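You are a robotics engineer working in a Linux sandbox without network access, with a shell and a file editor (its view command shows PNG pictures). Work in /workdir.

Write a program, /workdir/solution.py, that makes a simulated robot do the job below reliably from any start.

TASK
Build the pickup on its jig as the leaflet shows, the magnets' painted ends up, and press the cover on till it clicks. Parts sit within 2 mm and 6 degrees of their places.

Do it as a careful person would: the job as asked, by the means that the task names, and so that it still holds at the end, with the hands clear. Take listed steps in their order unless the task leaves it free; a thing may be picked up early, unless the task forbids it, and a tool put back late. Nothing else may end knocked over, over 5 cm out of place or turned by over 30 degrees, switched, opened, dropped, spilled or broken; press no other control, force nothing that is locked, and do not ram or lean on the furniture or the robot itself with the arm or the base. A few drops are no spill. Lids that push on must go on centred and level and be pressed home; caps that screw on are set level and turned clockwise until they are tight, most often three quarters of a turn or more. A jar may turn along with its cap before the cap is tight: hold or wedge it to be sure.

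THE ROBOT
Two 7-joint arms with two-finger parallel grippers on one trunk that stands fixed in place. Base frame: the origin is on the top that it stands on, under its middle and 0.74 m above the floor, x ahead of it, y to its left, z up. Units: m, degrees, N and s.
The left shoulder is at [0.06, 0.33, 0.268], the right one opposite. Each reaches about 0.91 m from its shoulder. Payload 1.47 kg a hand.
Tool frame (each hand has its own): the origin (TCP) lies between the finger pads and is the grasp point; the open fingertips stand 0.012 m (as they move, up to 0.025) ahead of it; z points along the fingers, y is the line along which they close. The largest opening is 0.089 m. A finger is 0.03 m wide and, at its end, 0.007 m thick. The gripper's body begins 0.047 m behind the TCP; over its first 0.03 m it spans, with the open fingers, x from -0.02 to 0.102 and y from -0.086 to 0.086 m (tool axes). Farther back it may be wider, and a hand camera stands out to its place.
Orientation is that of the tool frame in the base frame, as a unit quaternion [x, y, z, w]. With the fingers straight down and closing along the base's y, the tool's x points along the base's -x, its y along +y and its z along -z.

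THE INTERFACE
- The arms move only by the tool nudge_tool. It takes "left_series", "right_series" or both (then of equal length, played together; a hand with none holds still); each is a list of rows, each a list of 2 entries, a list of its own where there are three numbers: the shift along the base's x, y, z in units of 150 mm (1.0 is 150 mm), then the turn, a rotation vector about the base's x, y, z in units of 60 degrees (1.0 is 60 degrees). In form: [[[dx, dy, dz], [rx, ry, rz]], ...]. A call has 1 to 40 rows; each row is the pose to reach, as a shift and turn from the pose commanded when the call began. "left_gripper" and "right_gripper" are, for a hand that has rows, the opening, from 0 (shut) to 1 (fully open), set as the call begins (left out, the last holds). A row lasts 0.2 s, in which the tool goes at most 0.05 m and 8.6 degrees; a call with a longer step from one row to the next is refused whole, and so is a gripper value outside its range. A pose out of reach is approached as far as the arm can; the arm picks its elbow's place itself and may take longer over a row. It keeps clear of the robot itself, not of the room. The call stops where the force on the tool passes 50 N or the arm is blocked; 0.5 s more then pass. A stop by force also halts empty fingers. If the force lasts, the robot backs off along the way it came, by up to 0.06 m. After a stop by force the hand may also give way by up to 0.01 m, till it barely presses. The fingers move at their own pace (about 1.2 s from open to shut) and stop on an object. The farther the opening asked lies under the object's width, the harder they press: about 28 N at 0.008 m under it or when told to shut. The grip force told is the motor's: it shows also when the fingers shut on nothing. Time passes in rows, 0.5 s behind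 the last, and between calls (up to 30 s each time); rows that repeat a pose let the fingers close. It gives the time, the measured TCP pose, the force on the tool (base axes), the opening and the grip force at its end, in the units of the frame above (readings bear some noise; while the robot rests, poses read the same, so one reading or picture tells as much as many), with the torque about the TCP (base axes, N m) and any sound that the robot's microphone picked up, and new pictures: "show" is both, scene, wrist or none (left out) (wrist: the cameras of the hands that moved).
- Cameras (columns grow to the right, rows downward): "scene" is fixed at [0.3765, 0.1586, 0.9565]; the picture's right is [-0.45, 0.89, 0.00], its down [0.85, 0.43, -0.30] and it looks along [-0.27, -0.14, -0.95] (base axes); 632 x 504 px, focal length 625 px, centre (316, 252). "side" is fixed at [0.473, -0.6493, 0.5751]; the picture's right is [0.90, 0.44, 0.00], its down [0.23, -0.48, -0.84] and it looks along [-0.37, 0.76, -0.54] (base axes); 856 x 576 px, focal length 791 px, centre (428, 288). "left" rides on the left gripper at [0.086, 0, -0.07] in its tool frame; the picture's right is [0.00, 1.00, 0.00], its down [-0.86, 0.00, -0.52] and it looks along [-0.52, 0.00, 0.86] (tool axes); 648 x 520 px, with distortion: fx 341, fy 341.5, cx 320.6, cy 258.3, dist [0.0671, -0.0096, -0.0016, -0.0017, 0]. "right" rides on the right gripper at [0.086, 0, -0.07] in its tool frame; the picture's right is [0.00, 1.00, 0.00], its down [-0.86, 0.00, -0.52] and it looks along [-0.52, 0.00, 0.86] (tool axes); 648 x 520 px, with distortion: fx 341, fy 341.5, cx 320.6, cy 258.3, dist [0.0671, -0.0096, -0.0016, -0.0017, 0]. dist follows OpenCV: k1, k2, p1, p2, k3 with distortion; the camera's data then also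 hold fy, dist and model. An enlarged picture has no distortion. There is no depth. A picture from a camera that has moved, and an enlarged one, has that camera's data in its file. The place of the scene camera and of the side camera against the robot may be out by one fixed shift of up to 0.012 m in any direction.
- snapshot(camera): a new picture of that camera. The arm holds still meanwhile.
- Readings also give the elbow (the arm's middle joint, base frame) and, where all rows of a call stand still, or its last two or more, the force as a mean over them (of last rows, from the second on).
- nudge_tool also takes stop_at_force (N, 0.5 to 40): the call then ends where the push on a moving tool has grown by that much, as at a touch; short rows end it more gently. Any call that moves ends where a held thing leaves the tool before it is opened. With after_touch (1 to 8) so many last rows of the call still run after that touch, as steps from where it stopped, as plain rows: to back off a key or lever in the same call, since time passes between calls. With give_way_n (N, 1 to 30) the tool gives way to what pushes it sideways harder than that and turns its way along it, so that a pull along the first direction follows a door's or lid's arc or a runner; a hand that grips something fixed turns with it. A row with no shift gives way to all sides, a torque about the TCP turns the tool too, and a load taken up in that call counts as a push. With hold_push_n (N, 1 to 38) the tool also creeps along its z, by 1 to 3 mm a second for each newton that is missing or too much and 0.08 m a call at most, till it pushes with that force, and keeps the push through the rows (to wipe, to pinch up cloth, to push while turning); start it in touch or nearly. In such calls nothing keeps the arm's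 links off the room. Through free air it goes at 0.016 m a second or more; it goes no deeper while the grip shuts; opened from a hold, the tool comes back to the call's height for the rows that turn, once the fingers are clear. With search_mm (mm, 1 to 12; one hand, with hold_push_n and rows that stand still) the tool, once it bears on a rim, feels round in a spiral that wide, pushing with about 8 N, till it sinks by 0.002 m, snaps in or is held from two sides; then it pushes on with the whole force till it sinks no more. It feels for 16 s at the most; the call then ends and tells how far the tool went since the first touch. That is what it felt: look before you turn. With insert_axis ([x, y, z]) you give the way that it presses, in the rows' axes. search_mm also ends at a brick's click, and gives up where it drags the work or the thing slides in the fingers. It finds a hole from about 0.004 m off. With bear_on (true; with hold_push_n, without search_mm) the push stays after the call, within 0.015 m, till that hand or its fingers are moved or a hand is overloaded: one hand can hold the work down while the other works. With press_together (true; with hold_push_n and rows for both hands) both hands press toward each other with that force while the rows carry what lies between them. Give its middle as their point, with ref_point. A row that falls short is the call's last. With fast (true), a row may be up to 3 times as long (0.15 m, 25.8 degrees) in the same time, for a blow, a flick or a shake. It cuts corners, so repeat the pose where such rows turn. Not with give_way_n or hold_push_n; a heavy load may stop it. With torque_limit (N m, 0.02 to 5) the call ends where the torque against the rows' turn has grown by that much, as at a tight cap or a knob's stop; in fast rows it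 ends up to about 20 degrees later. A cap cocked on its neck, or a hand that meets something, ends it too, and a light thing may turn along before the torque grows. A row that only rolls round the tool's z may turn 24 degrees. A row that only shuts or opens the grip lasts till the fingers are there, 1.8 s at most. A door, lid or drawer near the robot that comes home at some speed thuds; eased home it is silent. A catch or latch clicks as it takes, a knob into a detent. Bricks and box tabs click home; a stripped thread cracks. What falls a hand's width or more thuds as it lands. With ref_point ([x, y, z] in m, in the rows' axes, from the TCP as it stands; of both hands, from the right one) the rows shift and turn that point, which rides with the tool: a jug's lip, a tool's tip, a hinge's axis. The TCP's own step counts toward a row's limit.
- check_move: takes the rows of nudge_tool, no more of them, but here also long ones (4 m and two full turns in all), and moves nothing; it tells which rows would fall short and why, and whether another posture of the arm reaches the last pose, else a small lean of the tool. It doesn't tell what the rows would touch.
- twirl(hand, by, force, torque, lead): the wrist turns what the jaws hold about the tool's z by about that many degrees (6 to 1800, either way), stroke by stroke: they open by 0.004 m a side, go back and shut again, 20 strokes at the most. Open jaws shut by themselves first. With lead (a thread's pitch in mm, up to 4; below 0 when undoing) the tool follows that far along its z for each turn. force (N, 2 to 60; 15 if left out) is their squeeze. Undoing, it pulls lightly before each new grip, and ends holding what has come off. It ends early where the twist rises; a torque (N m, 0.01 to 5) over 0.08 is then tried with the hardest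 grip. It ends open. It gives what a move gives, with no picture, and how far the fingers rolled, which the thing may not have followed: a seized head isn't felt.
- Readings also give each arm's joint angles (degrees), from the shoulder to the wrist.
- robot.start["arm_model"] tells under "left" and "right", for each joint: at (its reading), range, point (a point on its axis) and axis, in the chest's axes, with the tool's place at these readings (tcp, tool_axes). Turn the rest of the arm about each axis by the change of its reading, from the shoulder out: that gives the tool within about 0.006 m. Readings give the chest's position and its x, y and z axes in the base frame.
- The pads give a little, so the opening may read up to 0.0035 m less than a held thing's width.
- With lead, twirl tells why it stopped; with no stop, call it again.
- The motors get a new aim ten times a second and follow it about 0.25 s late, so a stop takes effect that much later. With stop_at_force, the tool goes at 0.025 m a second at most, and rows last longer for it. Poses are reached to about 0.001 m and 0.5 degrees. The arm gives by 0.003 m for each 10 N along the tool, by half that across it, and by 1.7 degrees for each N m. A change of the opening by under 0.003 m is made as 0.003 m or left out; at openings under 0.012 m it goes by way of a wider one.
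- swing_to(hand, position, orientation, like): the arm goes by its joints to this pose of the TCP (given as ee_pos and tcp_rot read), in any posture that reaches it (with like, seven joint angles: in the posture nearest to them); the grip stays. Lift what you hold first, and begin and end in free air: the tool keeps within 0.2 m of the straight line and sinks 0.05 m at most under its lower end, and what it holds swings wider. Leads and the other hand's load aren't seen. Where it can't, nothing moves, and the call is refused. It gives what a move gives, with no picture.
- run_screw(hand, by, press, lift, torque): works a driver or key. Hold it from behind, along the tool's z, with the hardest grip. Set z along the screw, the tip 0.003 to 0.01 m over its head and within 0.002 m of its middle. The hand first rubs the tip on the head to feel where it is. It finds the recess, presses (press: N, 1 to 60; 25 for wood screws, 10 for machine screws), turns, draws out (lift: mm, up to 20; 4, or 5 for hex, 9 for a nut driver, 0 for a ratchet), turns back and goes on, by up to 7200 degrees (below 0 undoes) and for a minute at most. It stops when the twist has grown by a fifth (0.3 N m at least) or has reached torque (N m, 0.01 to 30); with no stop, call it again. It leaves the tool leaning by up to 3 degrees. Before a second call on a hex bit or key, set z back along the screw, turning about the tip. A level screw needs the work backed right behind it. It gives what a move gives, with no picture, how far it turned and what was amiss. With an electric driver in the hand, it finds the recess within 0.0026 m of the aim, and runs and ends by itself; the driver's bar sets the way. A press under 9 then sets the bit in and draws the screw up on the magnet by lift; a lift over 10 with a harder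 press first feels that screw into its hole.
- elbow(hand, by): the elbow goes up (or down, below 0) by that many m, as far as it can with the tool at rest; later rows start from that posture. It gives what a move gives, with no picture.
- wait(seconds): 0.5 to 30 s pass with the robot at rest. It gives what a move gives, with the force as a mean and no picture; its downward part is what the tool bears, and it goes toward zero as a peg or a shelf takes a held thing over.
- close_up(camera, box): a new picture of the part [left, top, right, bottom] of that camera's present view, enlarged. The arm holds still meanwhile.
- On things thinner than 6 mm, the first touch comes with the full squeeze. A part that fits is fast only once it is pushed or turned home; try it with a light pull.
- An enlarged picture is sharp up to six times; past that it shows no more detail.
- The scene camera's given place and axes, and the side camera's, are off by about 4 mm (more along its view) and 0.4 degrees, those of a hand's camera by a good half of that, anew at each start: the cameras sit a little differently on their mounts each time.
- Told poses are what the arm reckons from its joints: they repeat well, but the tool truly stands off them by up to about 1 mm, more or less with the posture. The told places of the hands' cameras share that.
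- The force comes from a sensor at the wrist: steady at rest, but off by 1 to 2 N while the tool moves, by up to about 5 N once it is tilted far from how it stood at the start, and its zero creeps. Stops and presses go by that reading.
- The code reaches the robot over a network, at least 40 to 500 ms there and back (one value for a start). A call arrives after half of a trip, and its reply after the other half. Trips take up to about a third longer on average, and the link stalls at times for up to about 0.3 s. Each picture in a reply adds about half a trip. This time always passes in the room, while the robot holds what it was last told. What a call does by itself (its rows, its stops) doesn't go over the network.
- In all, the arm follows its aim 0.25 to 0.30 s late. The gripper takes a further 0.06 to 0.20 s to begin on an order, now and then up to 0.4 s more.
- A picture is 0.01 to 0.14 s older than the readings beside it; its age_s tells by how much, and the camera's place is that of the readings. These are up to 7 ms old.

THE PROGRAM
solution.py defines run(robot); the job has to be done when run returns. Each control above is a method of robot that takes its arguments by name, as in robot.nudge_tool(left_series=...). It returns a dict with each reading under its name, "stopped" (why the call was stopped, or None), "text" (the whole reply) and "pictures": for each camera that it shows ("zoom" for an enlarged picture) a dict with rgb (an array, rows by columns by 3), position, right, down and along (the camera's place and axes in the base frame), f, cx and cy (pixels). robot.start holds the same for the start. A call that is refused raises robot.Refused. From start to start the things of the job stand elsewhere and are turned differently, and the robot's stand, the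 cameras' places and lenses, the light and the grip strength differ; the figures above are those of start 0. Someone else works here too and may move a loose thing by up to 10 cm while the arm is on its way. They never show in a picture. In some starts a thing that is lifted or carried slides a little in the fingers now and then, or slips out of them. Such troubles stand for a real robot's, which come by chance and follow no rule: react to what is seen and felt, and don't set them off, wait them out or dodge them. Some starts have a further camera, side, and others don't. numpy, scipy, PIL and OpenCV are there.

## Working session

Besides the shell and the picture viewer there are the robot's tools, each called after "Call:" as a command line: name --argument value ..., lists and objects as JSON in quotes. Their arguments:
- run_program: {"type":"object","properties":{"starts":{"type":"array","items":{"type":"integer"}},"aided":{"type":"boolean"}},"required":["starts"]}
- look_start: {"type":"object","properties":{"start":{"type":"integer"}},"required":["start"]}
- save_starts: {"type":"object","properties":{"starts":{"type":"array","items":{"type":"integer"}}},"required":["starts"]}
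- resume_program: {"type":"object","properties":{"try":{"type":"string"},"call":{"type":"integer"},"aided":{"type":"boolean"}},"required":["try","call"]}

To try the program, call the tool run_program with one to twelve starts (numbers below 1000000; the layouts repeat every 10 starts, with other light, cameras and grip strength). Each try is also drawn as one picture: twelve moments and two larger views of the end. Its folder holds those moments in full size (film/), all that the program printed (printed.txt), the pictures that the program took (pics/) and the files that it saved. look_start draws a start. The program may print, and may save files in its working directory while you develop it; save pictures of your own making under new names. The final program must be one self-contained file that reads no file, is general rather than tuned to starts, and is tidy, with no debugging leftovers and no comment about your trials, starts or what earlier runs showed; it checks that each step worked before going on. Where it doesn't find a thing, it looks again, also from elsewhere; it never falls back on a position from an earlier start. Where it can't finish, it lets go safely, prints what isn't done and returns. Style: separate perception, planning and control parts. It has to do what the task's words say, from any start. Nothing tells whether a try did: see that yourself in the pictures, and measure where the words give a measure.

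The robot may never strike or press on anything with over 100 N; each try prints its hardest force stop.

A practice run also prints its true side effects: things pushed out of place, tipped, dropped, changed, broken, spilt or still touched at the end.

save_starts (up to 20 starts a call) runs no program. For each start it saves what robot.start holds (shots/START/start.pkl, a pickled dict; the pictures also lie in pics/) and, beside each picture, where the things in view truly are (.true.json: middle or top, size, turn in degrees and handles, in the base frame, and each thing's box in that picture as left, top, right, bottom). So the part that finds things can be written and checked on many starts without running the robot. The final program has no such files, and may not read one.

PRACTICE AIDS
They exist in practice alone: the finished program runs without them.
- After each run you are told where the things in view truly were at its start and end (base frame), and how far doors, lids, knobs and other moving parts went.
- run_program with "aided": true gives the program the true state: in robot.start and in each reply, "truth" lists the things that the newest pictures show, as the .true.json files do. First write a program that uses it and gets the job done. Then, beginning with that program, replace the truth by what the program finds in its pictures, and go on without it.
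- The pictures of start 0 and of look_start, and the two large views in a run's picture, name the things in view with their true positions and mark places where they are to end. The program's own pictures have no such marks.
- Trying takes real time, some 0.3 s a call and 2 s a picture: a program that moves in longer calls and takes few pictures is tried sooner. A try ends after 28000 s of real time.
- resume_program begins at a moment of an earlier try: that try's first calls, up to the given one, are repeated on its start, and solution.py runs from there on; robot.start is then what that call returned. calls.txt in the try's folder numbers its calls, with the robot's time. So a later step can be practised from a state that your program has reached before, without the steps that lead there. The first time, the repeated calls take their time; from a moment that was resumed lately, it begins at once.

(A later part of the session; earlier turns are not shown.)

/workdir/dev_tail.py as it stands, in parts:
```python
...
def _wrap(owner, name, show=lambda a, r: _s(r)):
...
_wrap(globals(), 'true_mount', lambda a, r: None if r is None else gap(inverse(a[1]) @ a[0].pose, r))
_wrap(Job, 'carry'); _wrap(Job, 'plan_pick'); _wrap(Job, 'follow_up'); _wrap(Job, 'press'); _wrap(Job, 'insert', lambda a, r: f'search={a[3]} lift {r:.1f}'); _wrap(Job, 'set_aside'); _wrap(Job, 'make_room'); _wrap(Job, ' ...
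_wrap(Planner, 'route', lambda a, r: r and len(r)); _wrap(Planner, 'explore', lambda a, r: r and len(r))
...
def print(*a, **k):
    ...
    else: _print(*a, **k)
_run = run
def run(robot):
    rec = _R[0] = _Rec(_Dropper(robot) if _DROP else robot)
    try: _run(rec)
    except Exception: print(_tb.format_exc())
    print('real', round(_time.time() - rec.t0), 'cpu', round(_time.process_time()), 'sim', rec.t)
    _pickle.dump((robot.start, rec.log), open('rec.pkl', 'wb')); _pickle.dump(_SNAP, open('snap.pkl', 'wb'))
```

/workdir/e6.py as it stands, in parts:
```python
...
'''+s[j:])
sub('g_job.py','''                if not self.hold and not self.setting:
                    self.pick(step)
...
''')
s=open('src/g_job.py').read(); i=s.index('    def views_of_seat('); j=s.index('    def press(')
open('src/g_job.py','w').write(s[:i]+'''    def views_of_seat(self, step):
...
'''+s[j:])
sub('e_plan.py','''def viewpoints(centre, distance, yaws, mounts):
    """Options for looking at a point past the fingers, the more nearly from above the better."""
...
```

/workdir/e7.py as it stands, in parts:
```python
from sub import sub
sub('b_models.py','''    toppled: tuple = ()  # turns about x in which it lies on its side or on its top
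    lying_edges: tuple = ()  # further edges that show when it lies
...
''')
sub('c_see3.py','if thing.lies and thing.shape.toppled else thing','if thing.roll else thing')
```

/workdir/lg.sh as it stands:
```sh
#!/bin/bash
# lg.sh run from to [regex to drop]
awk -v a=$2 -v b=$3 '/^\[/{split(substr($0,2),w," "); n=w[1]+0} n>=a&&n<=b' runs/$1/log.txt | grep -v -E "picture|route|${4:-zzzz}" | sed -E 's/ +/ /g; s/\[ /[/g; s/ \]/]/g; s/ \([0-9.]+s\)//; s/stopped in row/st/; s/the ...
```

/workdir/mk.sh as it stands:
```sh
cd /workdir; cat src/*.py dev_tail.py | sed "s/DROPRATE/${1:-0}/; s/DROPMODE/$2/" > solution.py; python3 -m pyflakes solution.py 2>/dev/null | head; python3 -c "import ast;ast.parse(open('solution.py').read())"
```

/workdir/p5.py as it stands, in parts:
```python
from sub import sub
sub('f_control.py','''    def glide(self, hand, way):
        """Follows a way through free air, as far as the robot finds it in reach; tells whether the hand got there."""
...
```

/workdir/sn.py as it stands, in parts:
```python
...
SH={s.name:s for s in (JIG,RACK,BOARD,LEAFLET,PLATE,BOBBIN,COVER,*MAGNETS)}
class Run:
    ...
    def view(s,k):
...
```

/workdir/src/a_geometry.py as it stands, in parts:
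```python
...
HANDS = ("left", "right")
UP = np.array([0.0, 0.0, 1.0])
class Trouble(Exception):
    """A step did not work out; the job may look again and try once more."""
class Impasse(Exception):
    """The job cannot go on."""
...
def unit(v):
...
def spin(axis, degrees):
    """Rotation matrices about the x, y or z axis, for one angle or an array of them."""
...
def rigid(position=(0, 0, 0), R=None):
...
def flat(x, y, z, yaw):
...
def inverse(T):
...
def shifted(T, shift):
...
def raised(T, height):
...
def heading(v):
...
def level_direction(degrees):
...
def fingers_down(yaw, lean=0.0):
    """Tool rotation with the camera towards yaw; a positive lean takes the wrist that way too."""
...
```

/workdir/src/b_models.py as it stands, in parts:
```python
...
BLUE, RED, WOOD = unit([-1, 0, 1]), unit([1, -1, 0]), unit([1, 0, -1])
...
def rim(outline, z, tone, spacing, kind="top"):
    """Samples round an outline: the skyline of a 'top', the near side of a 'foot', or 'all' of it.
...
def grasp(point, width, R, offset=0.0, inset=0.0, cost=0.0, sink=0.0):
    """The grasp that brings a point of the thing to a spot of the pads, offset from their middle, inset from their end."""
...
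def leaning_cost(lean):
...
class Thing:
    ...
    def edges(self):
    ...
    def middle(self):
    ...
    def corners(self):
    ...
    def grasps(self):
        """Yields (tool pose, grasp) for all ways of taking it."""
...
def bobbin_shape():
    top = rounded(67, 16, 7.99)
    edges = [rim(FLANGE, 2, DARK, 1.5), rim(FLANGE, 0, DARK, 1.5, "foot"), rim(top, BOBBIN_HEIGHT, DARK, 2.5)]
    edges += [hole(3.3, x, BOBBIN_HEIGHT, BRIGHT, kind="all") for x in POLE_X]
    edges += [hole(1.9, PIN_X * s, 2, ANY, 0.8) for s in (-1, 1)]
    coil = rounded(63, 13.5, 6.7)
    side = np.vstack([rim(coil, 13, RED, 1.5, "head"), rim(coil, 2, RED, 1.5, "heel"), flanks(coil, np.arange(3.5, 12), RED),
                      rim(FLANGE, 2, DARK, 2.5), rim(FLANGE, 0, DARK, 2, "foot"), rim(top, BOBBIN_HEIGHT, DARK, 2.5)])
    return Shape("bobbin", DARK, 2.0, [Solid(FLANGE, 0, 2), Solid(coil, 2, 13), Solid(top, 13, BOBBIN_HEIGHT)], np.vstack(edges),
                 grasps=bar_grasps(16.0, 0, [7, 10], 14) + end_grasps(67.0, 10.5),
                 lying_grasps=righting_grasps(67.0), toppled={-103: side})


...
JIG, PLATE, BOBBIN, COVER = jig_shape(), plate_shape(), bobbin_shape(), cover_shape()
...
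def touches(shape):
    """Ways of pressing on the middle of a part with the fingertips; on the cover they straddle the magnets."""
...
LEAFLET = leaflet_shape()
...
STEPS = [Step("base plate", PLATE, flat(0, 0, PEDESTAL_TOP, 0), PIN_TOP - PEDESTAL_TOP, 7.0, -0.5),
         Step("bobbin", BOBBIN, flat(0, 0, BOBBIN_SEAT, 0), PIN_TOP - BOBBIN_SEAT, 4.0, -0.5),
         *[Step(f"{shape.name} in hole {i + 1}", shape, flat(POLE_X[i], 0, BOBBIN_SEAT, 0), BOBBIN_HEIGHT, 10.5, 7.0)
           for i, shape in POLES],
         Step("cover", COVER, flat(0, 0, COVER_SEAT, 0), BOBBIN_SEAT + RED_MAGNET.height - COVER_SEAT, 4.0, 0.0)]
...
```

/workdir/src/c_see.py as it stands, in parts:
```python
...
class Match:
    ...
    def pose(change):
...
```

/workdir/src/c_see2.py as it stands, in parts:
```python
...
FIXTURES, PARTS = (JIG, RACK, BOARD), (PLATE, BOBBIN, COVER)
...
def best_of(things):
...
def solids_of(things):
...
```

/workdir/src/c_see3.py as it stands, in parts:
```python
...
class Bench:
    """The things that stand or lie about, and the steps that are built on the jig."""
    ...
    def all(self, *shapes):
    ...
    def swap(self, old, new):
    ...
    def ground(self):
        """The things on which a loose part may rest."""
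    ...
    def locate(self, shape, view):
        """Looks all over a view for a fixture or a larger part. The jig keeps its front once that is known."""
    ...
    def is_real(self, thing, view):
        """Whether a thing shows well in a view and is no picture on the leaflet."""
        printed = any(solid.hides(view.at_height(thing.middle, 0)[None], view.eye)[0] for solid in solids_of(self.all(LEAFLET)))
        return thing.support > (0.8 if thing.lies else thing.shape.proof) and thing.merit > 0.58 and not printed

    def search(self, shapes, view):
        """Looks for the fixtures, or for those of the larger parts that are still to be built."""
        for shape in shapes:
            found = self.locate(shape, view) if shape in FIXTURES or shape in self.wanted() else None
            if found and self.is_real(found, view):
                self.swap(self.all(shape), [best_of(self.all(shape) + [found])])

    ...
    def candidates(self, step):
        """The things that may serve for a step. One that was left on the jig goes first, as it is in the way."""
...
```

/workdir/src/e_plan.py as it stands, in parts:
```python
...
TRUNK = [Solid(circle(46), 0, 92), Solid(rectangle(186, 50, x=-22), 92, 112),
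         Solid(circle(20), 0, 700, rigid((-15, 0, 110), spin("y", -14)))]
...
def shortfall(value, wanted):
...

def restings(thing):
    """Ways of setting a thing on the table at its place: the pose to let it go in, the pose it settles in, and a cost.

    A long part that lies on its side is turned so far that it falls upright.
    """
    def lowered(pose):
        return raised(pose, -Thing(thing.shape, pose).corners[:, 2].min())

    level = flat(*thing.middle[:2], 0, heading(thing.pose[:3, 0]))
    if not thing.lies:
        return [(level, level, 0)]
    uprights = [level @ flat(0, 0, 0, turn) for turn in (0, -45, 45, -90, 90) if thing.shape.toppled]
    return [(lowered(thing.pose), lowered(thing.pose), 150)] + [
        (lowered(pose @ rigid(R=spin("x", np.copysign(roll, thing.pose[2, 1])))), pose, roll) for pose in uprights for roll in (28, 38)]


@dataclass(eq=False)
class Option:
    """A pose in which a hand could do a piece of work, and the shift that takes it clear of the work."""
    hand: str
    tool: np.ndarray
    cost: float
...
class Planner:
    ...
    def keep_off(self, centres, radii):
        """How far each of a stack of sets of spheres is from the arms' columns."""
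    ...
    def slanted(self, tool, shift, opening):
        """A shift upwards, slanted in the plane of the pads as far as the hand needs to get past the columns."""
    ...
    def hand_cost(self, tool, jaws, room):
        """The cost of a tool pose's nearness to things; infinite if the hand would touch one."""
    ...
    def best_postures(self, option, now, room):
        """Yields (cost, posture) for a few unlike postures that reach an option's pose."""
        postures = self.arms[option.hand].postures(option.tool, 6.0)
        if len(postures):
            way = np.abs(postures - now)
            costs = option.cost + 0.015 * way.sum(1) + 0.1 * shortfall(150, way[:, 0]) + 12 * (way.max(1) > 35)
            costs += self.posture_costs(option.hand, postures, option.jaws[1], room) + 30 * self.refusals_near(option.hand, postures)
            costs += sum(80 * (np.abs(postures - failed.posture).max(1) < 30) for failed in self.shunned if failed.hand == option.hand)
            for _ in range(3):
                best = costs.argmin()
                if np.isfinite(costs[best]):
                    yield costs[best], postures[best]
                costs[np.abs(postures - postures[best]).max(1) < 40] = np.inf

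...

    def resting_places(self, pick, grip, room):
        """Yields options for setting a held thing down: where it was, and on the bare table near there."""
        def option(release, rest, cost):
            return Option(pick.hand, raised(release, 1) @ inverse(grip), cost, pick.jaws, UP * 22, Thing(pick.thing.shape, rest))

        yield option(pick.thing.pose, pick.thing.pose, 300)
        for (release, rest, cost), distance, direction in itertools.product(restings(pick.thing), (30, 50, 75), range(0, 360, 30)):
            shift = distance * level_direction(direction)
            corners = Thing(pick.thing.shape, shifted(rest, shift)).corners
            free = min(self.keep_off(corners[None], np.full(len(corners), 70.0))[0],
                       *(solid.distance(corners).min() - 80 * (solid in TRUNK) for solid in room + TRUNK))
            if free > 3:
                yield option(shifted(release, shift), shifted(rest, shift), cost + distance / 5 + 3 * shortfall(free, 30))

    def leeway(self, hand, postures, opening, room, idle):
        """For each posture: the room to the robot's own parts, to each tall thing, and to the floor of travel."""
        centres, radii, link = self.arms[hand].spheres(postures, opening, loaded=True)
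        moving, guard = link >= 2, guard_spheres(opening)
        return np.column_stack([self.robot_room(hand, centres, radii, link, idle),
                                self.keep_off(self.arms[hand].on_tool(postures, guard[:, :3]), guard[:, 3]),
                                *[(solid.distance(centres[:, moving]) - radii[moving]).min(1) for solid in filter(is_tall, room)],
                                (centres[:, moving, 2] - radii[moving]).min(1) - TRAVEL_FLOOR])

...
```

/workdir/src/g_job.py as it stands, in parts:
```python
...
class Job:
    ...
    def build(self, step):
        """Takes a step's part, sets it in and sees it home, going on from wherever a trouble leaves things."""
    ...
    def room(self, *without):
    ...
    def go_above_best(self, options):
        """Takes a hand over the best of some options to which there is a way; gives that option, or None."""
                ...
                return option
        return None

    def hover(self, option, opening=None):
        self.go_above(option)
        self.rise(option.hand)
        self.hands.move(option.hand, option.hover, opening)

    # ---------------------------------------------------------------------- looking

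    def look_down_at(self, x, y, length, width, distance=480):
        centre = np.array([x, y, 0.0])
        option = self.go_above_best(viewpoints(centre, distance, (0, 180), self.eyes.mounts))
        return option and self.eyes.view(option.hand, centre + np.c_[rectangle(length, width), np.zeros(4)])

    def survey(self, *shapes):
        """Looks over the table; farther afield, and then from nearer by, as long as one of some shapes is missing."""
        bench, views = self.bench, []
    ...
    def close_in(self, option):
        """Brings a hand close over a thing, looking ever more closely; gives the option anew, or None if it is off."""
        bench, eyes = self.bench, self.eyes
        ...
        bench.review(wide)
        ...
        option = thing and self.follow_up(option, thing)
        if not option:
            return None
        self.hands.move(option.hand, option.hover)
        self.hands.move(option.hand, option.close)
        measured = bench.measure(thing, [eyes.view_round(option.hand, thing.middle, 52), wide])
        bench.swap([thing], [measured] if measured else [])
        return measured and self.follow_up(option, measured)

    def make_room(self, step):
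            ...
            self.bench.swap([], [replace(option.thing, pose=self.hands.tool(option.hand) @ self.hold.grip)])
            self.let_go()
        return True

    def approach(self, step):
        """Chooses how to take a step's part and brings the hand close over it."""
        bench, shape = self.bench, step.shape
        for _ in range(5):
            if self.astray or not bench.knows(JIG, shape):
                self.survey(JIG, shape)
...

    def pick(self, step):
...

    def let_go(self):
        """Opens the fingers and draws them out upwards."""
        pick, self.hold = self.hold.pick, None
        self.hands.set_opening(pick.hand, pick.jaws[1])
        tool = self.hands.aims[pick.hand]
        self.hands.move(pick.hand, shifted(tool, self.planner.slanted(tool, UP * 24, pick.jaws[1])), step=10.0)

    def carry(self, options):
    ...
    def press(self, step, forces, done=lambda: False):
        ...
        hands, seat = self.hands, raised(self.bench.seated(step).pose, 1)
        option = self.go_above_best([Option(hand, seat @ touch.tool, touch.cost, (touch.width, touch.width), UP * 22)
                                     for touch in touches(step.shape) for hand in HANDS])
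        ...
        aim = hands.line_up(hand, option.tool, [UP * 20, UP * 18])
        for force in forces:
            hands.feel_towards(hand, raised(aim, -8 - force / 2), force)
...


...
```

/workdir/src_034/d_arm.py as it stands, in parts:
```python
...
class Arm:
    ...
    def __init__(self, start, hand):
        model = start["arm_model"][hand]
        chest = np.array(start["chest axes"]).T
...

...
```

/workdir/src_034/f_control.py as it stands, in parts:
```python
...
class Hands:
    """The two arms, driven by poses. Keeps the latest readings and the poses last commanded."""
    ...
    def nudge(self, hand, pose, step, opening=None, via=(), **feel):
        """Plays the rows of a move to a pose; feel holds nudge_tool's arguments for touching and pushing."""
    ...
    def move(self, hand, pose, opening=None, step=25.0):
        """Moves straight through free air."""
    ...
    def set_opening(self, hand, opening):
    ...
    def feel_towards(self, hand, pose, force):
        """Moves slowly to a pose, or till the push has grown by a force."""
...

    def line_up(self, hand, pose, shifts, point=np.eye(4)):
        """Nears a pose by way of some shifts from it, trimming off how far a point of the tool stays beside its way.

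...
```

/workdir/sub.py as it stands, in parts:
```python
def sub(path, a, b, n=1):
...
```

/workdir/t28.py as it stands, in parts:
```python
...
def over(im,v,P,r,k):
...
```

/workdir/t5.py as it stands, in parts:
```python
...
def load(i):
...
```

View /workdir/pics/a.png

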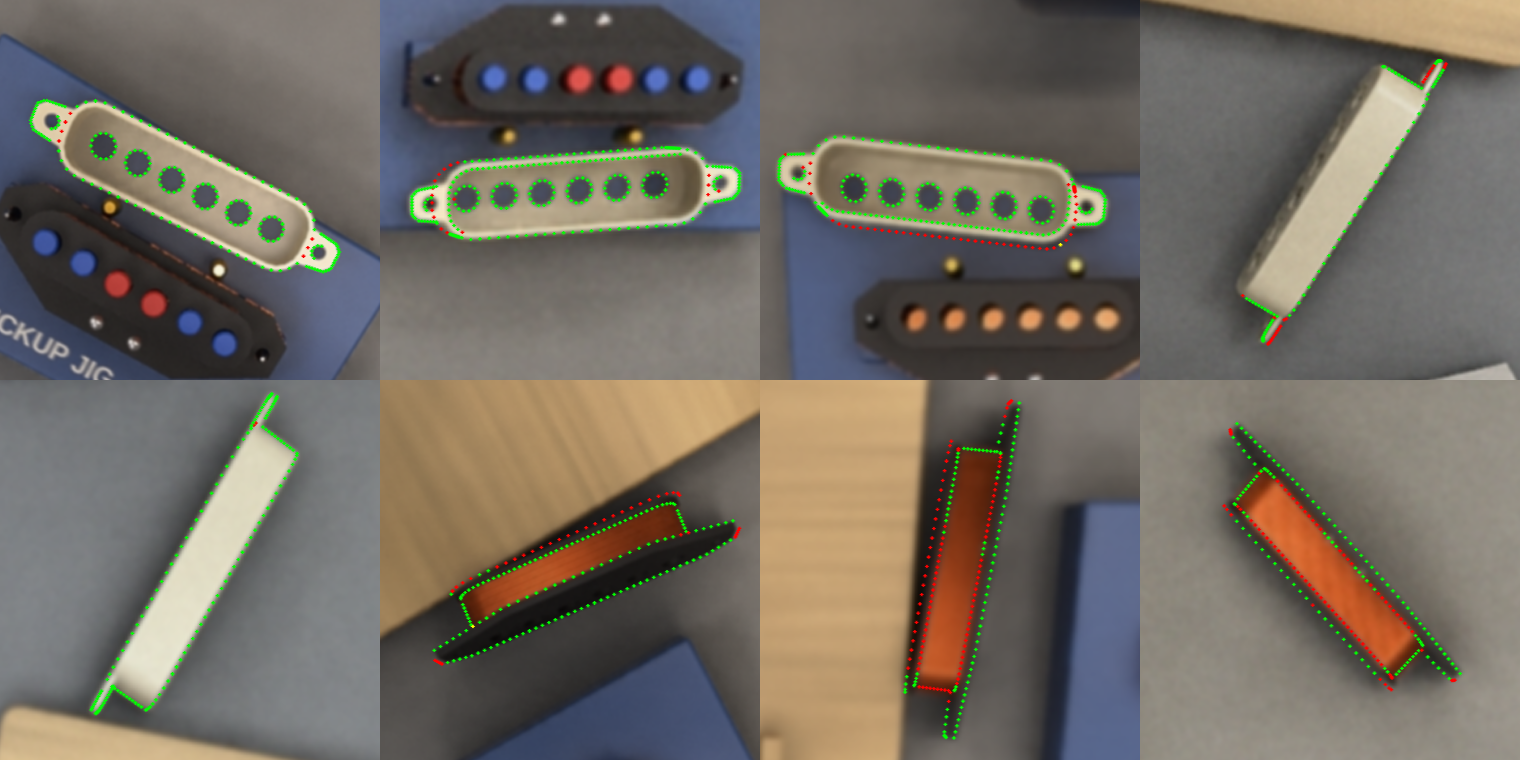

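```bash
cd /workdir; python3 - <<'E'
from sub import sub
sub('b_models.py','rim(coil, 13, RED, 1.5, "head"), rim(coil, 2, RED, 1.5, "heel")','rim(coil, 13.25, RED, 3, "head"), rim(coil, 1.75, RED, 3, "heel")')
E
cat > t67.py <<'E'
exec(open('sn.py').read().split("if __name__")[0])
for s in sys.argv[1:]:
    R=Run(f'036_start{s}'); ks=[k for k,(n,kw,r) in enumerate(R.L,1) if n=='close_up' and k<28]
    last=[y for y in R.N if y[1]=='review'][2]; B=Bench(); B.things=[Thing(SH[m],q) for m,q in last[3] if m in('jig','rack','board','leaflet')]; out=[]
    for k in ks:
        v=R.view(k)
        if v.eye[2]<400: continue
        for shape in (BOBBIN,COVER):
            f=B.locate(shape,v)
            if f.roll: out.append(f'{shape.name[:3]}{f.roll} {f.support:.2f}/{f.sight:.1f}@{f.middle[0]:.0f},{f.middle[1]:.0f}'*(f.merit>0.55))
    print(s,*filter(None,out),flush=True)
E
(python3 t63.py 0 1 2 3 4 5 7 > o1.txt 2>&1 &  python3 t67.py 40 41 42 43 44 45 46 47 48 49 > o2.txt 2>&1; wait); cat o1.txt o2.txt | cut -c1-150
```

```text
027_start25 337 px 1.3 err [ 0.8  0.  -2.2] tilt 180 180 s 0.94/1.00 4.5s
027_start25 342 px 1.4 err [ 0.4 -0.8 -2.2] tilt 180 180 s 0.95/1.00 4.8s
027_start25 347 px 2.8 err [0.2 0.8 0.3] tilt 180 180 s 0.97/1.00 3.2s
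027_start25 353 px 1.3 err [ 0.3  0.  -2.2] tilt 180 180 s 0.95/1.00 4.7s
027_start25 358 px 1.4 err [ 1.2 -0.6 -2.2] tilt 180 180 s 0.94/1.00 4.7s
027_start25 363 px 2.8 err [0.1 1.  0.3] tilt 180 180 s 0.97/1.00 3.1s
027_start25 369 px 1.3 err [ 0.4 -0.  -2.2] tilt 180 180 s 0.95/1.00 4.7s
027_start25 374 px 1.4 err [ 1.1 -0.6 -2.2] tilt 180 180 s 0.95/1.00 4.7s
035_start0 128 px 1.4 err [-0.4  1.5 -2.2] tilt 180 180 s 0.87/0.67 4.7s
035_start0 130 px 1.4 err [ 0.5 -1.7 -2.2] tilt 180 180 s 0.78/1.00 4.8s
035_start0 167 px 1.4 err [-0.1 -0.3 -2.2] tilt 180 180 s 0.87/0.70 4.7s
035_start0 169 px 1.4 err [ 0.6 -1.6 -2.2] tilt 180 180 s 0.77/1.00 4.7s
035_start0 195 px 1.4 err [-0.7  0.  -2.2] tilt 180 180 s 0.87/0.68 4.6s
035_start0 200 px 1.3 err [-2.2 -0.2 -2.2] tilt 180 180 s 0.79/1.00 4.7s
034_start6 325 px 1.4 err [-3.6 -2.5  6.5] tilt 93 90 s 0.87/1.00 4.8s
034_start6 327 px 1.4 err [-1.4 -2.   4.3] tilt 94 90 s 0.99/1.00 4.7s
034_start6 375 px 1.9 err [ 1.  -0.7 -0. ] tilt 90 90 s 0.89/1.00 3.5s
034_start6 380 px 1.9 err [ 0.1  0.  -0. ] tilt 90 90 s 0.85/0.94 2.4s
035_start2 115 px 1.3 err [ -2.2 -13.7  -7.8] tilt 11 103 s 0.47/1.00 3.7s
035_start2 117 px 1.3 err [-0.1 -2.   0.4] tilt 103 103 s 0.63/1.00 2.7s
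035_start2 119 px 2.7 err [ 0.5 -0.2  5.9] tilt 103 103 s 0.75/1.00 2.6s
035_start2 126 px 2.8 err [0.4 0.6 3.2] tilt 104 103 s 0.80/1.00 2.6s
035_start2 129 px 6.0 err [0.2 0.2 1.8] tilt 104 103 s 0.85/0.94 2.5s
035_start2 138 px 1.3 err [-0.6  0.9  5.3] tilt 30 103 s 0.47/1.00 3.8s
035_start2 140 px 1.3 err [-0.2  2.  12.5] tilt 103 103 s 0.72/1.00 2.7s
035_start2 142 px 2.7 err [ 0.1 -0.2  0.4] tilt 103 103 s 0.71/1.00 2.6s
022_start5 235 px 1.4 err [-2.6 -1.6  0.4] tilt 103 103 s 0.83/1.00 3.8s
022_start5 240 px 1.4 err [-3.3  2.2 10.4] tilt 103 103 s 0.89/1.00 3.7s
034_start8 77 px 1.4 err [ 1.1  0.6 -1.2] tilt 23 23 s 0.92/1.00 3.7s
034_start8 82 px 1.3 err [-0.1  1.  -2.8] tilt 24 23 s 0.69/1.00 3.8s
034_start8 115 px 1.9 err [ 0.9 -0.1  1.8] tilt 23 23 s 0.93/1.00 2.9s
034_start8 130 px 2.2 err [ 48.2 -57.4 -17.6] tilt 47 23 s 0.54/1.00 2.8s
Traceback (most recent call last):
  File "/workdir/t67.py", line 10, in <module>
    if f.roll: out.append(f'{shape.name[:3]}{f.roll} {f.support:.2f}/{f.sight:.1f}@{f.middle[0]:.0f},{f.middle[1]:.0f}'*(f.merit>0.55))
                          ~~~~~~~~~~~~~~~~~~~~~~~~~~~~~~~~~~~~~~~~~~~~~~~~~~~~~~~~~~~~~~~~~~~~~~~~~~~~~~~~~~~~~~~~~~~~~^^~~~~~~~~~~~~~
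TypeError: can't multiply sequence by non-int of type 'numpy.bool'
```

```bash
cd /workdir; sed -i 's/\*(f.merit>0.55)/*int(f.merit>0.55)/' t67.py; (python3 t67.py 40 41 42 43 44 > o1.txt 2>&1 &  python3 t67.py 45 46 47 48 49 > o2.txt 2>&1; wait); cat o1.txt o2.txt | cut -c1-250
```

```text
40 bob-103 0.55/1.0@345,474 cov-90 0.60/1.0@144,224
41 cov-90 0.65/1.0@166,-172 cov-90 0.72/0.8@628,47 bob-103 0.57/1.0@248,468
42 cov-90 0.61/1.0@194,-224
43 cov-90 0.63/1.0@198,-236 cov-90 0.77/1.0@600,98
44 cov-90 0.68/1.0@197,-216 bob-103 0.56/1.0@458,11 cov-90 0.61/0.9@467,76 bob-103 0.64/1.0@500,-132
45 cov-90 0.62/1.0@566,-278 cov-90 0.66/1.0@166,-120 cov-90 0.70/0.6@382,138
46 cov-90 0.65/1.0@195,-224 cov-90 0.80/0.7@639,253
47 cov-90 0.81/1.0@590,-223 cov-90 0.66/1.0@194,-286 cov-90 0.67/0.7@475,74
48 bob-103 0.56/1.0@247,466
49 cov-90 0.64/1.0@166,-67
```

```bash
cd /workdir; cat > e8.py <<'E'
from sub import sub
def between(f,a,b,new):
    s=open('src/'+f).read(); i=s.index(a); j=s.index(b,i); open('src/'+f,'w').write(s[:i]+new+s[j:])
sub('c_see3.py','''        """Whether a thing shows well in a view and is no picture on the leaflet."""
''','''        """Whether a thing shows well in a view, is no picture on the leaflet, and is near the work if it has fallen over."""
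''')
sub('c_see3.py','''        return thing.support > (0.8 if thing.lies else thing.shape.proof) and thing.merit > 0.58 and not printed''',
'''        near = not thing.lies or (thing.roll and any(solid.distance(thing.middle) < 130 for solid in solids_of(self.ground())))
        return thing.support > thing.shape.proof and thing.merit > 0.58 and near and not printed''')
sub('c_see3.py','''[best_of(self.all(shape) + [found])])''','''[max(self.all(shape) + [found], key=lambda thing: thing.merit - 0.1 * thing.lies)])''')
between('e_plan.py','def restings(','@dataclass(eq=False)\nclass Option','''def restings(thing):
    """Ways of setting a thing on the table at its place: the pose to let it go in, the pose it settles in, and a cost.

    A long part that has fallen over is turned so far that it falls upright.
    """
    def lowered(pose):
        return raised(pose, -Thing(thing.shape, pose).corners[:, 2].min())

    level = flat(*thing.middle[:2], 0, heading(thing.pose[:3, 0]))
    if not thing.lies:
        return [(level, level, 0)]
    turned = [level @ flat(0, 0, 0, turn) for turn in range(0, 360, 45)]
    if not thing.roll:
        return [(pose, pose, 0) for pose in (lowered(pose @ inverse(level) @ thing.pose) for pose in turned)]
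    tips = [(rigid(R=spin("x", -roll)), roll) for roll in (28, 38)]
    if thing.roll == 180:
        tips = [(rigid((44 * end, 0, 0), spin("y", end * pitch)) @ rigid((-44 * end, 0, 0)), pitch - 40) for end in (1, -1) for pitch in (66, 74)]
    return [(lowered(thing.pose), lowered(thing.pose), 200)] + [(lowered(pose @ tip), pose, cost) for pose in turned for tip, cost in tips]


''')
between('e_plan.py','    def resting_places(','    def leeway(','''    def elbow_room(self, points, solids):
        """How far some points are from some solids, and from where the robot's own parts hinder a hand."""
        return min(self.keep_off(points[None], np.full(len(points), 70.0))[0], *(solid.distance(points).min() - 80 for solid in TRUNK),
                   *(solid.distance(points).min() for solid in solids))

    def resting_places(self, pick, grip, room):
        """Yields options for setting a held thing down: where it was, and on the bare table near there."""
        def option(release, rest, cost):
            jaws = pick.jaws[0], max(pick.jaws[1], 50 * (pick.thing.roll == 180))
            return Option(pick.hand, raised(release, 1) @ inverse(grip), cost, jaws, UP * 22, rest)

        yield option(pick.thing.pose, pick.thing, 400)
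        for (release, rest, cost), distance, direction in itertools.product(restings(pick.thing), (30, 60, 90), range(0, 360, 30)):
            shift = distance * level_direction(direction)
            rest = Thing(pick.thing.shape, shifted(rest, shift))
            free = self.elbow_room(rest.corners, room)
            if free > 3:
                if rest.lies:
                    tool, wanted = next(rest.grasps())
                    cost += min(self.hand_cost(tool, wanted.jaws, room), 100)
                yield option(shifted(release, shift), rest, cost + distance / 5 + 3 * shortfall(free, 30))

    def dragging(self, thing, room):
        """Options for setting the shut fingertips on a thing, and the shift that draws it out into the open."""
        points = thing.edges[:, 0]
        in_the_way = [solid for solid in room if solid.corners[:, 2].max() > points[:, 2].min() + 3]
        shift = max((32 * level_direction(direction) for direction in range(0, 360, 15)), key=lambda shift: sum(
            min(self.elbow_room(points + share * shift, in_the_way), 30) / share for share in (0.15, 0.3, 0.6, 1)))
        points = points[np.abs((points - thing.middle) @ thing.pose[:3, 0]) < 22]
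        top = points[points[:, 2] > points[:, 2].max() - 1].mean(0) + 4 * unit(shift) + 1.5 * UP
        tips = [grasp(top, 0.0, fingers_down(yaw, lean), 15 * np.sign(lean), cost=40 * (lean != 0) + leaning_cost(lean))
                for yaw in range(0, 360, 20) for lean in (0, -15, 15, -30, 30, -42, 42)]
        return [Option(hand, tip.tool, tip.cost + self.hand_cost(shifted(tip.tool, shift), (0.0, 0.0), room), (0.0, 0.0), UP * 22)
                for tip in tips for hand in HANDS], shift

''')
sub('f_control.py','''    def line_up(''','''    def drag(self, hand, shift, force):
        """Moves slowly sideways while the fingertips bear on something."""
        self.nudge(hand, shifted(self.aims[hand], shift), 1.0, hold_push_n=force)
        self.aims[hand] = self.tool(hand)

    def line_up(''')
sub('g_job.py','''            if not option:
                self.astray = True
                raise Trouble("there is no way of taking it")
''','''            if not option:
                self.astray = True
                for thing in bench.candidates(step)[:1]:
                    self.draw_out(thing)
                raise Trouble("there was no way of taking it where it lay")
''')
sub('g_job.py','''    def approach(''','''    def draw_out(self, thing):
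        """Draws a thing out into the open under the shut fingertips."""
        self.bench.swap([thing], [])
        options, shift = self.planner.dragging(thing, self.room())
        option, aim = self.poise(options)
        self.hands.feel_towards(option.hand, raised(aim, -7), 3)
        self.hands.drag(option.hand, shift, 4)
        self.hands.move(option.hand, raised(self.hands.aims[option.hand], 30), step=10.0)

    def approach(''')
between('g_job.py','''        option = self.go_above_best([Option(hand, seat @ touch.tool''','''        for force in forces:''','''        option, aim = self.poise([Option(hand, seat @ touch.tool, touch.cost, (touch.width, touch.width), UP * 22)
                                  for touch in touches(step.shape) for hand in HANDS])
        hand = option.hand
''')
sub('g_job.py','''    # ---------------------------------------------------------------------- looking
''','''    def poise(self, options):
        """Brings the fingertips close over the best of some spots to press on; gives that option and the pose to command."""
        option = self.go_above_best(options)
        if not option:
            raise Trouble("no hand can get at it")
        self.planner.shunned.append(option)
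        self.hands.move(option.hand, option.close, option.jaws[0])
        return option, self.hands.line_up(option.hand, option.tool, [UP * 20, UP * 18])

    # ---------------------------------------------------------------------- looking
''')
sub('g_job.py','''    def let_go(self):
        """Opens the fingers and draws them out upwards."""
        pick, self.hold = self.hold.pick, None
        self.hands.set_opening(pick.hand, pick.jaws[1])
        tool = self.hands.aims[pick.hand]
        self.hands.move(pick.hand, shifted(tool, self.planner.slanted(tool, UP * 24, pick.jaws[1])), step=10.0)
''','''    def let_go(self, option):
        """Opens the fingers and draws them out upwards."""
        self.hold, hand, opening = None, option.hand, option.jaws[1]
        self.hands.set_opening(hand, opening)
        tool = self.hands.aims[hand]
        self.hands.move(hand, shifted(tool, self.planner.slanted(tool, UP * 24, opening)), step=10.0)
''')
s=open('src/g_job.py').read(); s=s.replace('self.let_go()','self.let_go(option)'); open('src/g_job.py','w').write(s)
sub('g_job.py','''        for _ in range(5):
            if self.astray''','''        for _ in range(3):
            if self.astray''')
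E
python3 e8.py; python3 - <<'E'
import pickle
s=pickle.load(open('/workdir/shots/0/start.pkl','rb')); s2=pickle.load(open('/workdir/shots/7/start.pkl','rb'))
m={h:{k:s['arm_model'][h][k] for k in ('point','axis','range')} for h in ('left','right')}
print([s2['arm_model'][h]['point'][0] for h in m],[m[h]['point'][0] for h in m])
t=open('/workdir/dev_tail.py').read()
t=t.replace('''_run = run
def run(robot):
''','''_MODEL = %r
def _resume(robot):
    st = dict(robot.start); pics = {}
    for h in HANDS: r = robot.snapshot(camera=h); pics.update(r['pictures']); st.update(r)
    st.update(pictures=pics, arm_model=_MODEL); robot.start = st
    n = int(_MODE.split('built')[1]); build = Job.build
    def b(self, step):
        if not self.bench.things:
            self.survey(JIG); self.bench.things = self.bench.all(*FIXTURES, LEAFLET); self.astray = True; self.bench.built = STEPS[:n]
        if STEPS.index(step) == n: build(self, step)
    Job.build = b
_call = Hands.call
def _capped(self, control, **k):
    if len(_R[0].log) == _CAP and not _SNAP[-1][1] == 'cap': _SNAP.append((0, 'cap', np.eye(4), [])); raise Impasse('dev cap')
    return _call(self, control, **k)
Hands.call = _capped; _CAP = 260 if 'built' in _MODE else 750
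_run = run
def run(robot):
'''%m).replace('''    try: _run(rec)''','''    if 'built' in _MODE: _resume(rec)
    try: _run(rec)''').replace("_wrap(Job, 'carry');","_wrap(Job, 'draw_out'); _wrap(Planner, 'dragging', lambda a, r: r[1]); _wrap(Job, 'carry');")
open('/workdir/dev_tail.py','w').write(t)
E
sh mk.sh 0 shortbuilt2; grep -n "DROP\|!!!!" runs/035_start0/log.txt | head -5; sed -n '118,130p' runs/035_start0/calls.txt | cut -c1-150
```

```text
[[0.06, 0.33, 0.0], [0.06, -0.33, 0.0]] [[0.06, 0.33, 0.0], [0.06, -0.33, 0.0]]
136:[ 66   131]    DROP
138:[ 67   134] !!!! bobbin: the held thing left the tool
227:[103   220] !!!! cover: it had to be set down for another grasp
261:[120   264]    DROP
263:[121   270] !!!! cover: the held thing left the tool
118 260.7 s nudge_tool
119 262.2 s nudge_tool
120 263.5 s nudge_tool
121 263.9 s check_move
122 267.2 s nudge_tool
123 268.3 s nudge_tool
124 269.8 s nudge_tool
125 270.9 s nudge_tool
126 273.0 s swing_to
127 274.9 s swing_to
128 276.9 s swing_to
129 279.4 s swing_to
130 281.7 s swing_to
```

Call:
resume_program --try "035_start0" --call 125 --aided true

```text
start 0: the program crashed; ended at 271 s after 1 calls; force stops 0; side effects: none; picture: runs/037_start0/film.png
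truly, at the start (base frame, m): copper base plate middle [0.188, -0.175, 0.018], turned 92.0 degrees; wound bobbin middle [0.113, -0.235, 0.017], turned 162.0 degrees; blue-tipped pole magnet middle [0.219, -0.036, 0.01], turned 3.0 degrees; red-tipped pole magnet middle [0.166, 0.228, 0.011], turned -4.0 degrees; red-tipped pole magnet middle [0.165, 0.171, 0.011], turned 44.0 degrees; blue-tipped pole magnet middle [0.075, 0.136, 0.01], turned -132.0 degrees; blue-tipped pole magnet middle [0.123, 0.216, 0.02], turned -90.0 degrees; pickup cover middle [0.023, -0.14, 0.013], turned -77.0 degrees; pickup parts board middle [0.125, -0.178, 0.009], turned 92.0 degrees; pickup jig middle [0.133, -0.03, 0.019], turned 90.0 degrees; magnet rack middle [0.123, 0.18, 0.009], turned 90.0 degrees
truly, at the end (base frame, m): copper base plate middle [0.137, -0.03, 0.028], turned 90.0 degrees; wound bobbin middle [0.137, -0.03, 0.037], turned 90.0 degrees; blue-tipped pole magnet middle [0.219, -0.036, 0.01], turned 3.0 degrees; red-tipped pole magnet middle [0.166, 0.228, 0.011], turned -4.0 degrees; red-tipped pole magnet middle [0.165, 0.171, 0.011], turned 44.0 degrees; blue-tipped pole magnet middle [0.075, 0.136, 0.01], turned -132.0 degrees; blue-tipped pole magnet middle [0.123, 0.216, 0.02], turned -90.0 degrees; pickup cover middle [0.1, -0.049, 0.027], turned -96.0 degrees; pickup jig middle [0.133, -0.03, 0.019], turned 90.0 degrees; pickup parts board middle [0.125, -0.178, 0.009], turned 92.0 degrees; magnet rack middle [0.123, 0.18, 0.009], turned 90.0 degrees; pickup leaflet middle [-0.196, 0.026, 0.133], turned 97.0 degrees
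Traceback (most recent call last):
  File "solution.py", line 2395, in run
    if 'built' in _MODE: _resume(rec)
                         ~~~~~~~^^^^^
  File "solution.py", line 2379, in _resume
    for h in HANDS: r = robot.snapshot(camera=h); pics.update(r['pictures']); st.update(r)
                        ~~~~~~~~~~~~~~^^^^^^^^^^
  File "solution.py", line 2307, in f
    q = np.array(r[h + '_joint angles'])
                 ~^^^^^^^^^^^^^^^^^^^^^
KeyError: 'right_joint angles'
```

```bash
cd /workdir; python3 - <<'E'
t=open('/workdir/dev_tail.py').read()
t=t.replace("r = robot.snapshot(camera=h); pics.update(r['pictures']); st.update(r)","r = robot.r.snapshot(camera=h); pics.update(r['pictures'])")
t=t.replace("st = dict(robot.start); pics = {}","st = dict(robot.start); pics = {}; st.update(robot.r.wait(seconds=0.5))")
open('/workdir/dev_tail.py','w').write(t)
E
sh mk.sh 0 shortbuilt2
```

```text
(no output)
```

Call:
resume_program --try "035_start0" --call 125 --aided true

```text
start 0: the program ran to its end; ended at 653 s after 153 calls; force stops 0; side effects: none; picture: runs/038_start0/film.png
truly, at the start (base frame, m): copper base plate middle [0.188, -0.175, 0.018], turned 92.0 degrees; wound bobbin middle [0.113, -0.235, 0.017], turned 162.0 degrees; blue-tipped pole magnet middle [0.219, -0.036, 0.01], turned 3.0 degrees; red-tipped pole magnet middle [0.166, 0.228, 0.011], turned -4.0 degrees; red-tipped pole magnet middle [0.165, 0.171, 0.011], turned 44.0 degrees; blue-tipped pole magnet middle [0.075, 0.136, 0.01], turned -132.0 degrees; blue-tipped pole magnet middle [0.123, 0.216, 0.02], turned -90.0 degrees; pickup cover middle [0.023, -0.14, 0.013], turned -77.0 degrees; pickup parts board middle [0.125, -0.178, 0.009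], turned 92.0 degrees; pickup jig middle [0.133, -0.03, 0.019], turned 90.0 degrees; magnet rack middle [0.123, 0.18, 0.009], turned 90.0 degrees
truly, at the end (base frame, m): copper base plate middle [0.138, -0.03, 0.028], turned 90.0 degrees; wound bobbin middle [0.137, -0.03, 0.037], turned 90.0 degrees; blue-tipped pole magnet middle [0.219, -0.036, 0.01], turned 3.0 degrees; red-tipped pole magnet middle [0.166, 0.228, 0.011], turned -4.0 degrees; red-tipped pole magnet middle [0.165, 0.171, 0.011], turned 44.0 degrees; blue-tipped pole magnet middle [0.123, 0.216, 0.02], turned -90.0 degrees; pickup cover middle [0.133, -0.03, 0.039], turned 91.0 degrees
[112] cover: it had to be set down for another grasp
[150] real 532 cpu 153 sim 652.9
```

```bash
cd /workdir; ./lg.sh 038_start0 1 125 "swing|explore|^ <(blue|red|rack|board|bobbin|jig|base)|review|true_m|sight_as" | cut -c1-150 | tail -n +5 | head -70
```

```text
 <rack [124.7 179.1 -0.] y90 t0.1 s0.84/1.00 err[1.7 -0.9 -0.5] tt0>
 <red ma [167. 170.3 -0.] y90 t0.0 s1.00/1.00 err[2. -0.7 -0.] tt0>
 <red ma [168. 227.3 -0.] y90 t0.0 s0.94/1.00 err[2. -0.7 -0.] tt0>
 <blue m [124.9 215.2 10.] y90 t0.0 s0.96/0.72 err[1.9 -0.8 -0.5] tt0>
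 <blue m [95. 197. -0.] y90 t0.0 s0.80/0.94 err[2. -1. -0.5] tt0>
 <blue m [76.9 135.1 -0.] y90 t0.0 s1.00/1.00 err[1.9 -0.9 -0.5] tt0>
 <board [127.2 -178.1 0.] y93 t0.2 s0.99/0.81>
 <rack [123.9 180.9 -0.] y90 t0.0 s0.98/0.76 err[0.9 0.9 -0.5] tt0>
 <bobbin [133.8 -30.3 26.5] y91 t1.1 s0.65/1.00 err[0.9 -0.1 -3.1] tt0>
 <cover [101. -48.4 32.4] y84 t179.2 s0.82/1.00 err[1.1 0.6 -1.6] tt180>
 <red ma [167. 229. -0.] y90 t0.0 s0.97/1.00 err[1. 1. -0.] tt0>
 <red ma [166.1 172. -0.] y90 t0.0 s1.00/1.00 err[1.1 1. -0.] tt0>
 <blue m [123.9 216.9 10.] y90 t0.0 s0.94/0.72 err[0.9 0.9 -0.5] tt0>
 <blue m [75.9 136.8 -0.] y90 t0.0 s1.00/1.00 err[0.9 0.8 -0.5] tt0>
 <blue m [94.2 199. -0.] y90 t0.0 s0.96/0.91 err[1.2 1. -0.5] tt0>
 <blue m [220.7 -35.5 -0.] y93 t0.0 s1.00/1.00 err[1.7 0.5 -0.5] tt0>
 <board [125.5 -177.4 -0.] y92 t0.0 s0.67/1.00>
 <cover [99.3 -46.6 32.3] y84 t178.8 s0.89/0.66 err[-0.5 2.4 -1.7] tt180>
 <blue m [219.2 -34.5 -0.] y92 t0.0 s1.00/1.00 err[0.2 1.5 -0.5] tt0>
 <red ma [-237.8 37.6 -0.] y93 t0.0 s0.41/1.00>
 <red ma [-127.8 -4.9 0.] y93 t0.0 s0.65/1.00>
 <blue m [-164.1 -66.6 -0.] y93 t0.0 s0.70/1.00>
 <blue m [94.2 199. -0.] y90 t0.0 s0.96/0.91 err[1.2 1. -0.5] tt0>
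 <red ma [-127.8 -4.9 0.] y93 t0.0 s0.65/1.00>
 <red ma [-284.2 201.6 3.1] y122 t90.0 s0.70/0.81>
 <red ma [-260.1 180.5 -0.] y90 t0.0 s0.50/1.00>
 <red ma [-286.8 30.9 3.1] y-0 t90.0 s0.69/0.77>
 <red ma [-128.3 -31.1 0.] y93 t0.0 s0.67/1.00>
 <blue m [78.2 135.6 -0.] y90 t0.0 s1.00/1.00 err[3.2 -0.4 -0.5] tt0>
 <red ma [-286.8 30.9 3.1] y-0 t90.0 s0.69/0.77>
 <board [123.4 -177.6 0.] y93 t0.0 s0.97/0.61 err[-1.6 0.4 -4.5] tt0>
 <base p [-209.7 -72. 11.4] y155 t15.9 s0.87/1.00>
[75 501] look_behind_jig [<leafle [-100.7 34.6 -1.6] y97 t0.1 s0.72/0.76>]
 <blue m [219.2 -34.5 -0.] y92 t0.0 s1.00/1.00 err[0.2 1.5 -0.5] tt0>
 <jig [133.3 -30.1 0.] y90 t0.2 s0.61/1.00 err[0.3 -0.2 -1.] tt0>
 <board [125.2 -179.1 -0.] y92 t0.1 s0.98/0.97 err[0.2 -1.1 -4.5] tt0>
 <bobbin [132.5 -32.1 32.9] y90 t0.7 s0.64/1.00 err[-0.5 -2. 3.4] tt0>
 <cover [100.1 -48.6 31.8] y84 t180.0 s0.92/1.00 err[0.1 0.4 -2.2] tt180>
 <rack [123. 178.3 0.] y90 t0.0 s0.99/1.00 err[-0. -1.7 -0.5] tt0>
 <red ma [165.4 169.3 0.] y90 t0.0 s1.00/1.00 err[0.4 -1.7 0.] tt0>
 <red ma [166.5 226.4 0.] y90 t0.0 s0.90/1.00 err[0.5 -1.6 0.] tt0>
 <blue m [123.3 214.4 10.] y90 t0.0 s0.93/0.72 err[0.3 -1.6 -0.5] tt0>
 <blue m [74.7 133.8 -0.] y90 t0.0 s1.00/1.00 err[-0.3 -2.2 -0.5] tt0>
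 <blue m [93.1 196.2 0.] y90 t0.0 s0.97/0.94 err[0.1 -1.8 -0.5] tt0>
 <jig [130.9 -30.2 -0.] y90 t0.2 s0.75/0.72>
 <board [123.9 -178.8 -0.] y93 t0.3 s0.93/1.00>
 <rack [120.2 180.8 0.] y90 t0.0 s0.99/0.86 err[-2.8 0.8 -0.5] tt0>
 <cover [97.6 -49. 31.8] y-96 t180.0 s0.78/1.00 err[-2.4 -0. -2.2] tt180>
 <red ma [163.5 228.7 -0.] y90 t0.0 s1.00/1.00 err[-2.5 0.7 -0.] tt0>
 <red ma [162.7 171.6 -0.] y90 t0.0 s1.00/1.00 err[-2.3 0.6 -0.] tt0>
 <blue m [120.3 216.7 10.] y90 t0.0 s0.93/0.72 err[-2.7 0.7 -0.5] tt0>
 <blue m [90.6 198.8 0.] y90 t0.0 s0.96/0.89 err[-2.4 0.8 -0.5] tt0>
 <blue m [72.1 136.5 -0.] y90 t0.0 s1.00/1.00 err[-2.9 0.5 -0.5] tt0>
 <blue m [217.5 -35.8 0.] y90 t0.0 s0.99/1.00 err[-1.5 0.2 -0.5] tt0>
 <blue m [103.7 -22. 17.8] y90 t0.0 s0.84/1.00>
 <blue m [99.7 -62.2 17.8] y90 t0.0 s0.76/1.00>
 <blue m [101.7 -42. 17.8] y90 t0.0 s0.79/1.00>
 <blue m [100.6 -52.1 17.8] y90 t0.0 s0.79/1.00>
 <jig [130.9 -30.2 -0.] y90 t0.2 s0.75/0.72>
 <blue m [99.7 -62.2 17.8] y90 t0.0 s0.76/1.00>
 <blue m [101.7 -42. 17.8] y90 t0.0 s0.79/1.00>
 <blue m [100.6 -52.1 17.8] y90 t0.0 s0.79/1.00>
 <board [125.6 -179.2 -0.] y93 t0.1 s0.99/1.00>
 <cover [99.5 -48.6 31.8] y-96 t180.0 s0.85/0.68 err[-0.5 0.4 -2.2] tt180>
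 <blue m [219. -36.7 -0.] y90 t0.0 s1.00/1.00 err[-0. -0.7 -0.5] tt0>
[87 527] plan_pick <opt left c1052 [95.8 -84.3 48.] lean24 yaw-96 g0 [86 16 2 113 -4 74 -7]>
 <jig [130.9 -30.2 -0.] y90 t0.2 s0.75/0.72 err[-2.1 -0.2 -1.] tt0>
 <blue m [99.7 -62.2 17.8] y90 t0.0 s0.76/1.00>
 <blue m [101.7 -42. 17.8] y90 t0.0 s0.79/1.00>
 <blue m [100.6 -52.1 17.8] y90 t0.0 s0.79/1.00>
```

```bash
cd /workdir; ./lg.sh 038_start0 94 124 "swing|explore|^ <(blue|red|rack|board|bobbin|jig|base)|true_m|sight_as" | grep -v -E "^ <(blue|red|rack|board|jig)" | cut -c1-150 | head -50
```

```text
[98 565] nudge l [96.2 -85. 120.1] w 29.9 F [0.7 -0.2 0.6] [85 16 2 113 -5 74 -7] 
[99 565] review 
 <cover [100. -48.7 34.9] y-96 t179.7 s0.88/0.83 err[0. 0.3 0.9] tt180>
[99 565] follow_up <opt left c1034 [96.2 -84.5 51.] lean24 yaw-96 g0 [86 16 1 113 -4 75 -7]>
[100 569] nudge l [95.8 -84.2 120.] w 29.9 F [0.6 -0.2 0.6] [85 16 2 113 -4 75 -7] 
[101 570] nudge l [96. -84.4 85.1] w 29.9 F [0.7 0. 0.7] [85 20 2 115 -5 70 -6] 
[102 570] measure <cover [100.1 -48.4 34.7] y-96 t179.5 s0.85/1.00 err[0.1 0.7 0.7] tt180>
[102 570] follow_up <opt left c1034 [96.3 -84.2 50.5] lean25 yaw-96 g0 [86 17 1 113 -4 75 -7]>
[103 571] nudge l [96.2 -84.7 79.6] w 29.9 F [0.9 -0.2 0.6] [85 20 2 115 -5 69 -6] 
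[104 574] nudge l [96.3 -83.5 51.] w 29.9 F [0.8 0. 0.7] [84 24 3 116 -5 65 -6] stop_at_force=4 
[105 576] nudge l [96.3 -83.5 50.9] w 20.2 F [0.8 0. 0.4] [84 24 3 116 -5 65 -6] 
[106 578] nudge l [96.7 -84. 84.2] w 20.2 F [0.8 -0.1 0.2] [84 20 3 114 -5 70 -6] 
[106 578] carry None
[108 584] nudge l [189.9 -54.2 101.5] w 20.2 F [0.6 0.2 0.2] [101 18 -51 166 135 90 -169] 
[108 584] glide None 19 drift [1 1 -1 0 0 1 0]
[108 584] carry <opt left c215 [189.4 -54.5 72.6] lean82 yaw-96 g0 [101 18 -51 166 135 90 -169]>
[109 584] nudge l [189.6 -54. 94.6] w 20.2 F [0.4 0.1 0.3] [100 20 -49 165 135 92 -168] 
[110 588] nudge l [189.6 -54.7 71.7] w 20.2 F [0.1 -0.2 0.8] [96 28 -44 164 139 98 -168] stop_at_force=4 st 14 (left hand): touch
[111 590] nudge l [189.6 -54.7 71.7] w 50.0 F [0.3 0. 0.] [96 28 -44 164 139 98 -168] 
[112 591] nudge l [189.1 -54.7 95.9] w 50.0 F [0.6 0.2 0.5] [99 19 -49 166 136 90 -169] 
[112 591] set_aside None
[112 591] !!!! cover: it had to be set down for another grasp
[112 591] plan_pick <opt left c150 [195.1 -48.8 28.1] lean12 yaw-6 g67 [85 -6 -11 144 -20 39 84]>
[113 593] nudge l [189.4 -54.2 112.3] w 50.0 F [0.3 0. 0.2] [100 11 -52 166 133 84 -169] 
[117 602] nudge l [194.9 -48.7 120.5] w 80.6 F [0.3 0.1 0.5] [85 -6 -10 144 -20 39 84] 
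[118 602] review 
 <cover [189.3 -53. 0.5] y83 t0.7 s1.00/1.00 err[-0.6 -0. 0.5] tt0>
[118 602] follow_up <opt left c150 [194.6 -53.6 28.6] lean11 yaw-7 g67 [86 -5 -11 143 -18 39 82]>
[119 605] nudge l [194.9 -53.9 120.8] w 80.6 F [0.4 0.1 0.3] [85 -5 -10 143 -18 39 82] 
[120 606] nudge l [195. -53.1 50.4] w 80.6 F [0.4 -0.3 0.5] [83 6 -10 145 -22 26 86] 
[121 606] measure <cover [189.5 -53. 0.5] y84 t0.0 s0.91/1.00 err[-0.5 0. 0.5] tt0>
[121 606] follow_up <opt left c150 [194.5 -53.5 28.5] lean12 yaw-6 g67 [86 -5 -11 143 -19 39 83]>
[122 607] nudge l [194.7 -53.4 47.2] w 80.6 F [0.6 0. 0.3] [84 6 -10 145 -24 25 88] 
[123 610] nudge l [194.5 -53.9 28.7] w 80.6 F [0.5 -0.1 0.2] [84 10 -11 145 -25 22 90] stop_at_force=4 
[124 612] nudge l [194.5 -53.8 28.9] w 70.9 F [0.6 0.1 0.3] [84 10 -10 145 -25 22 90] 
```

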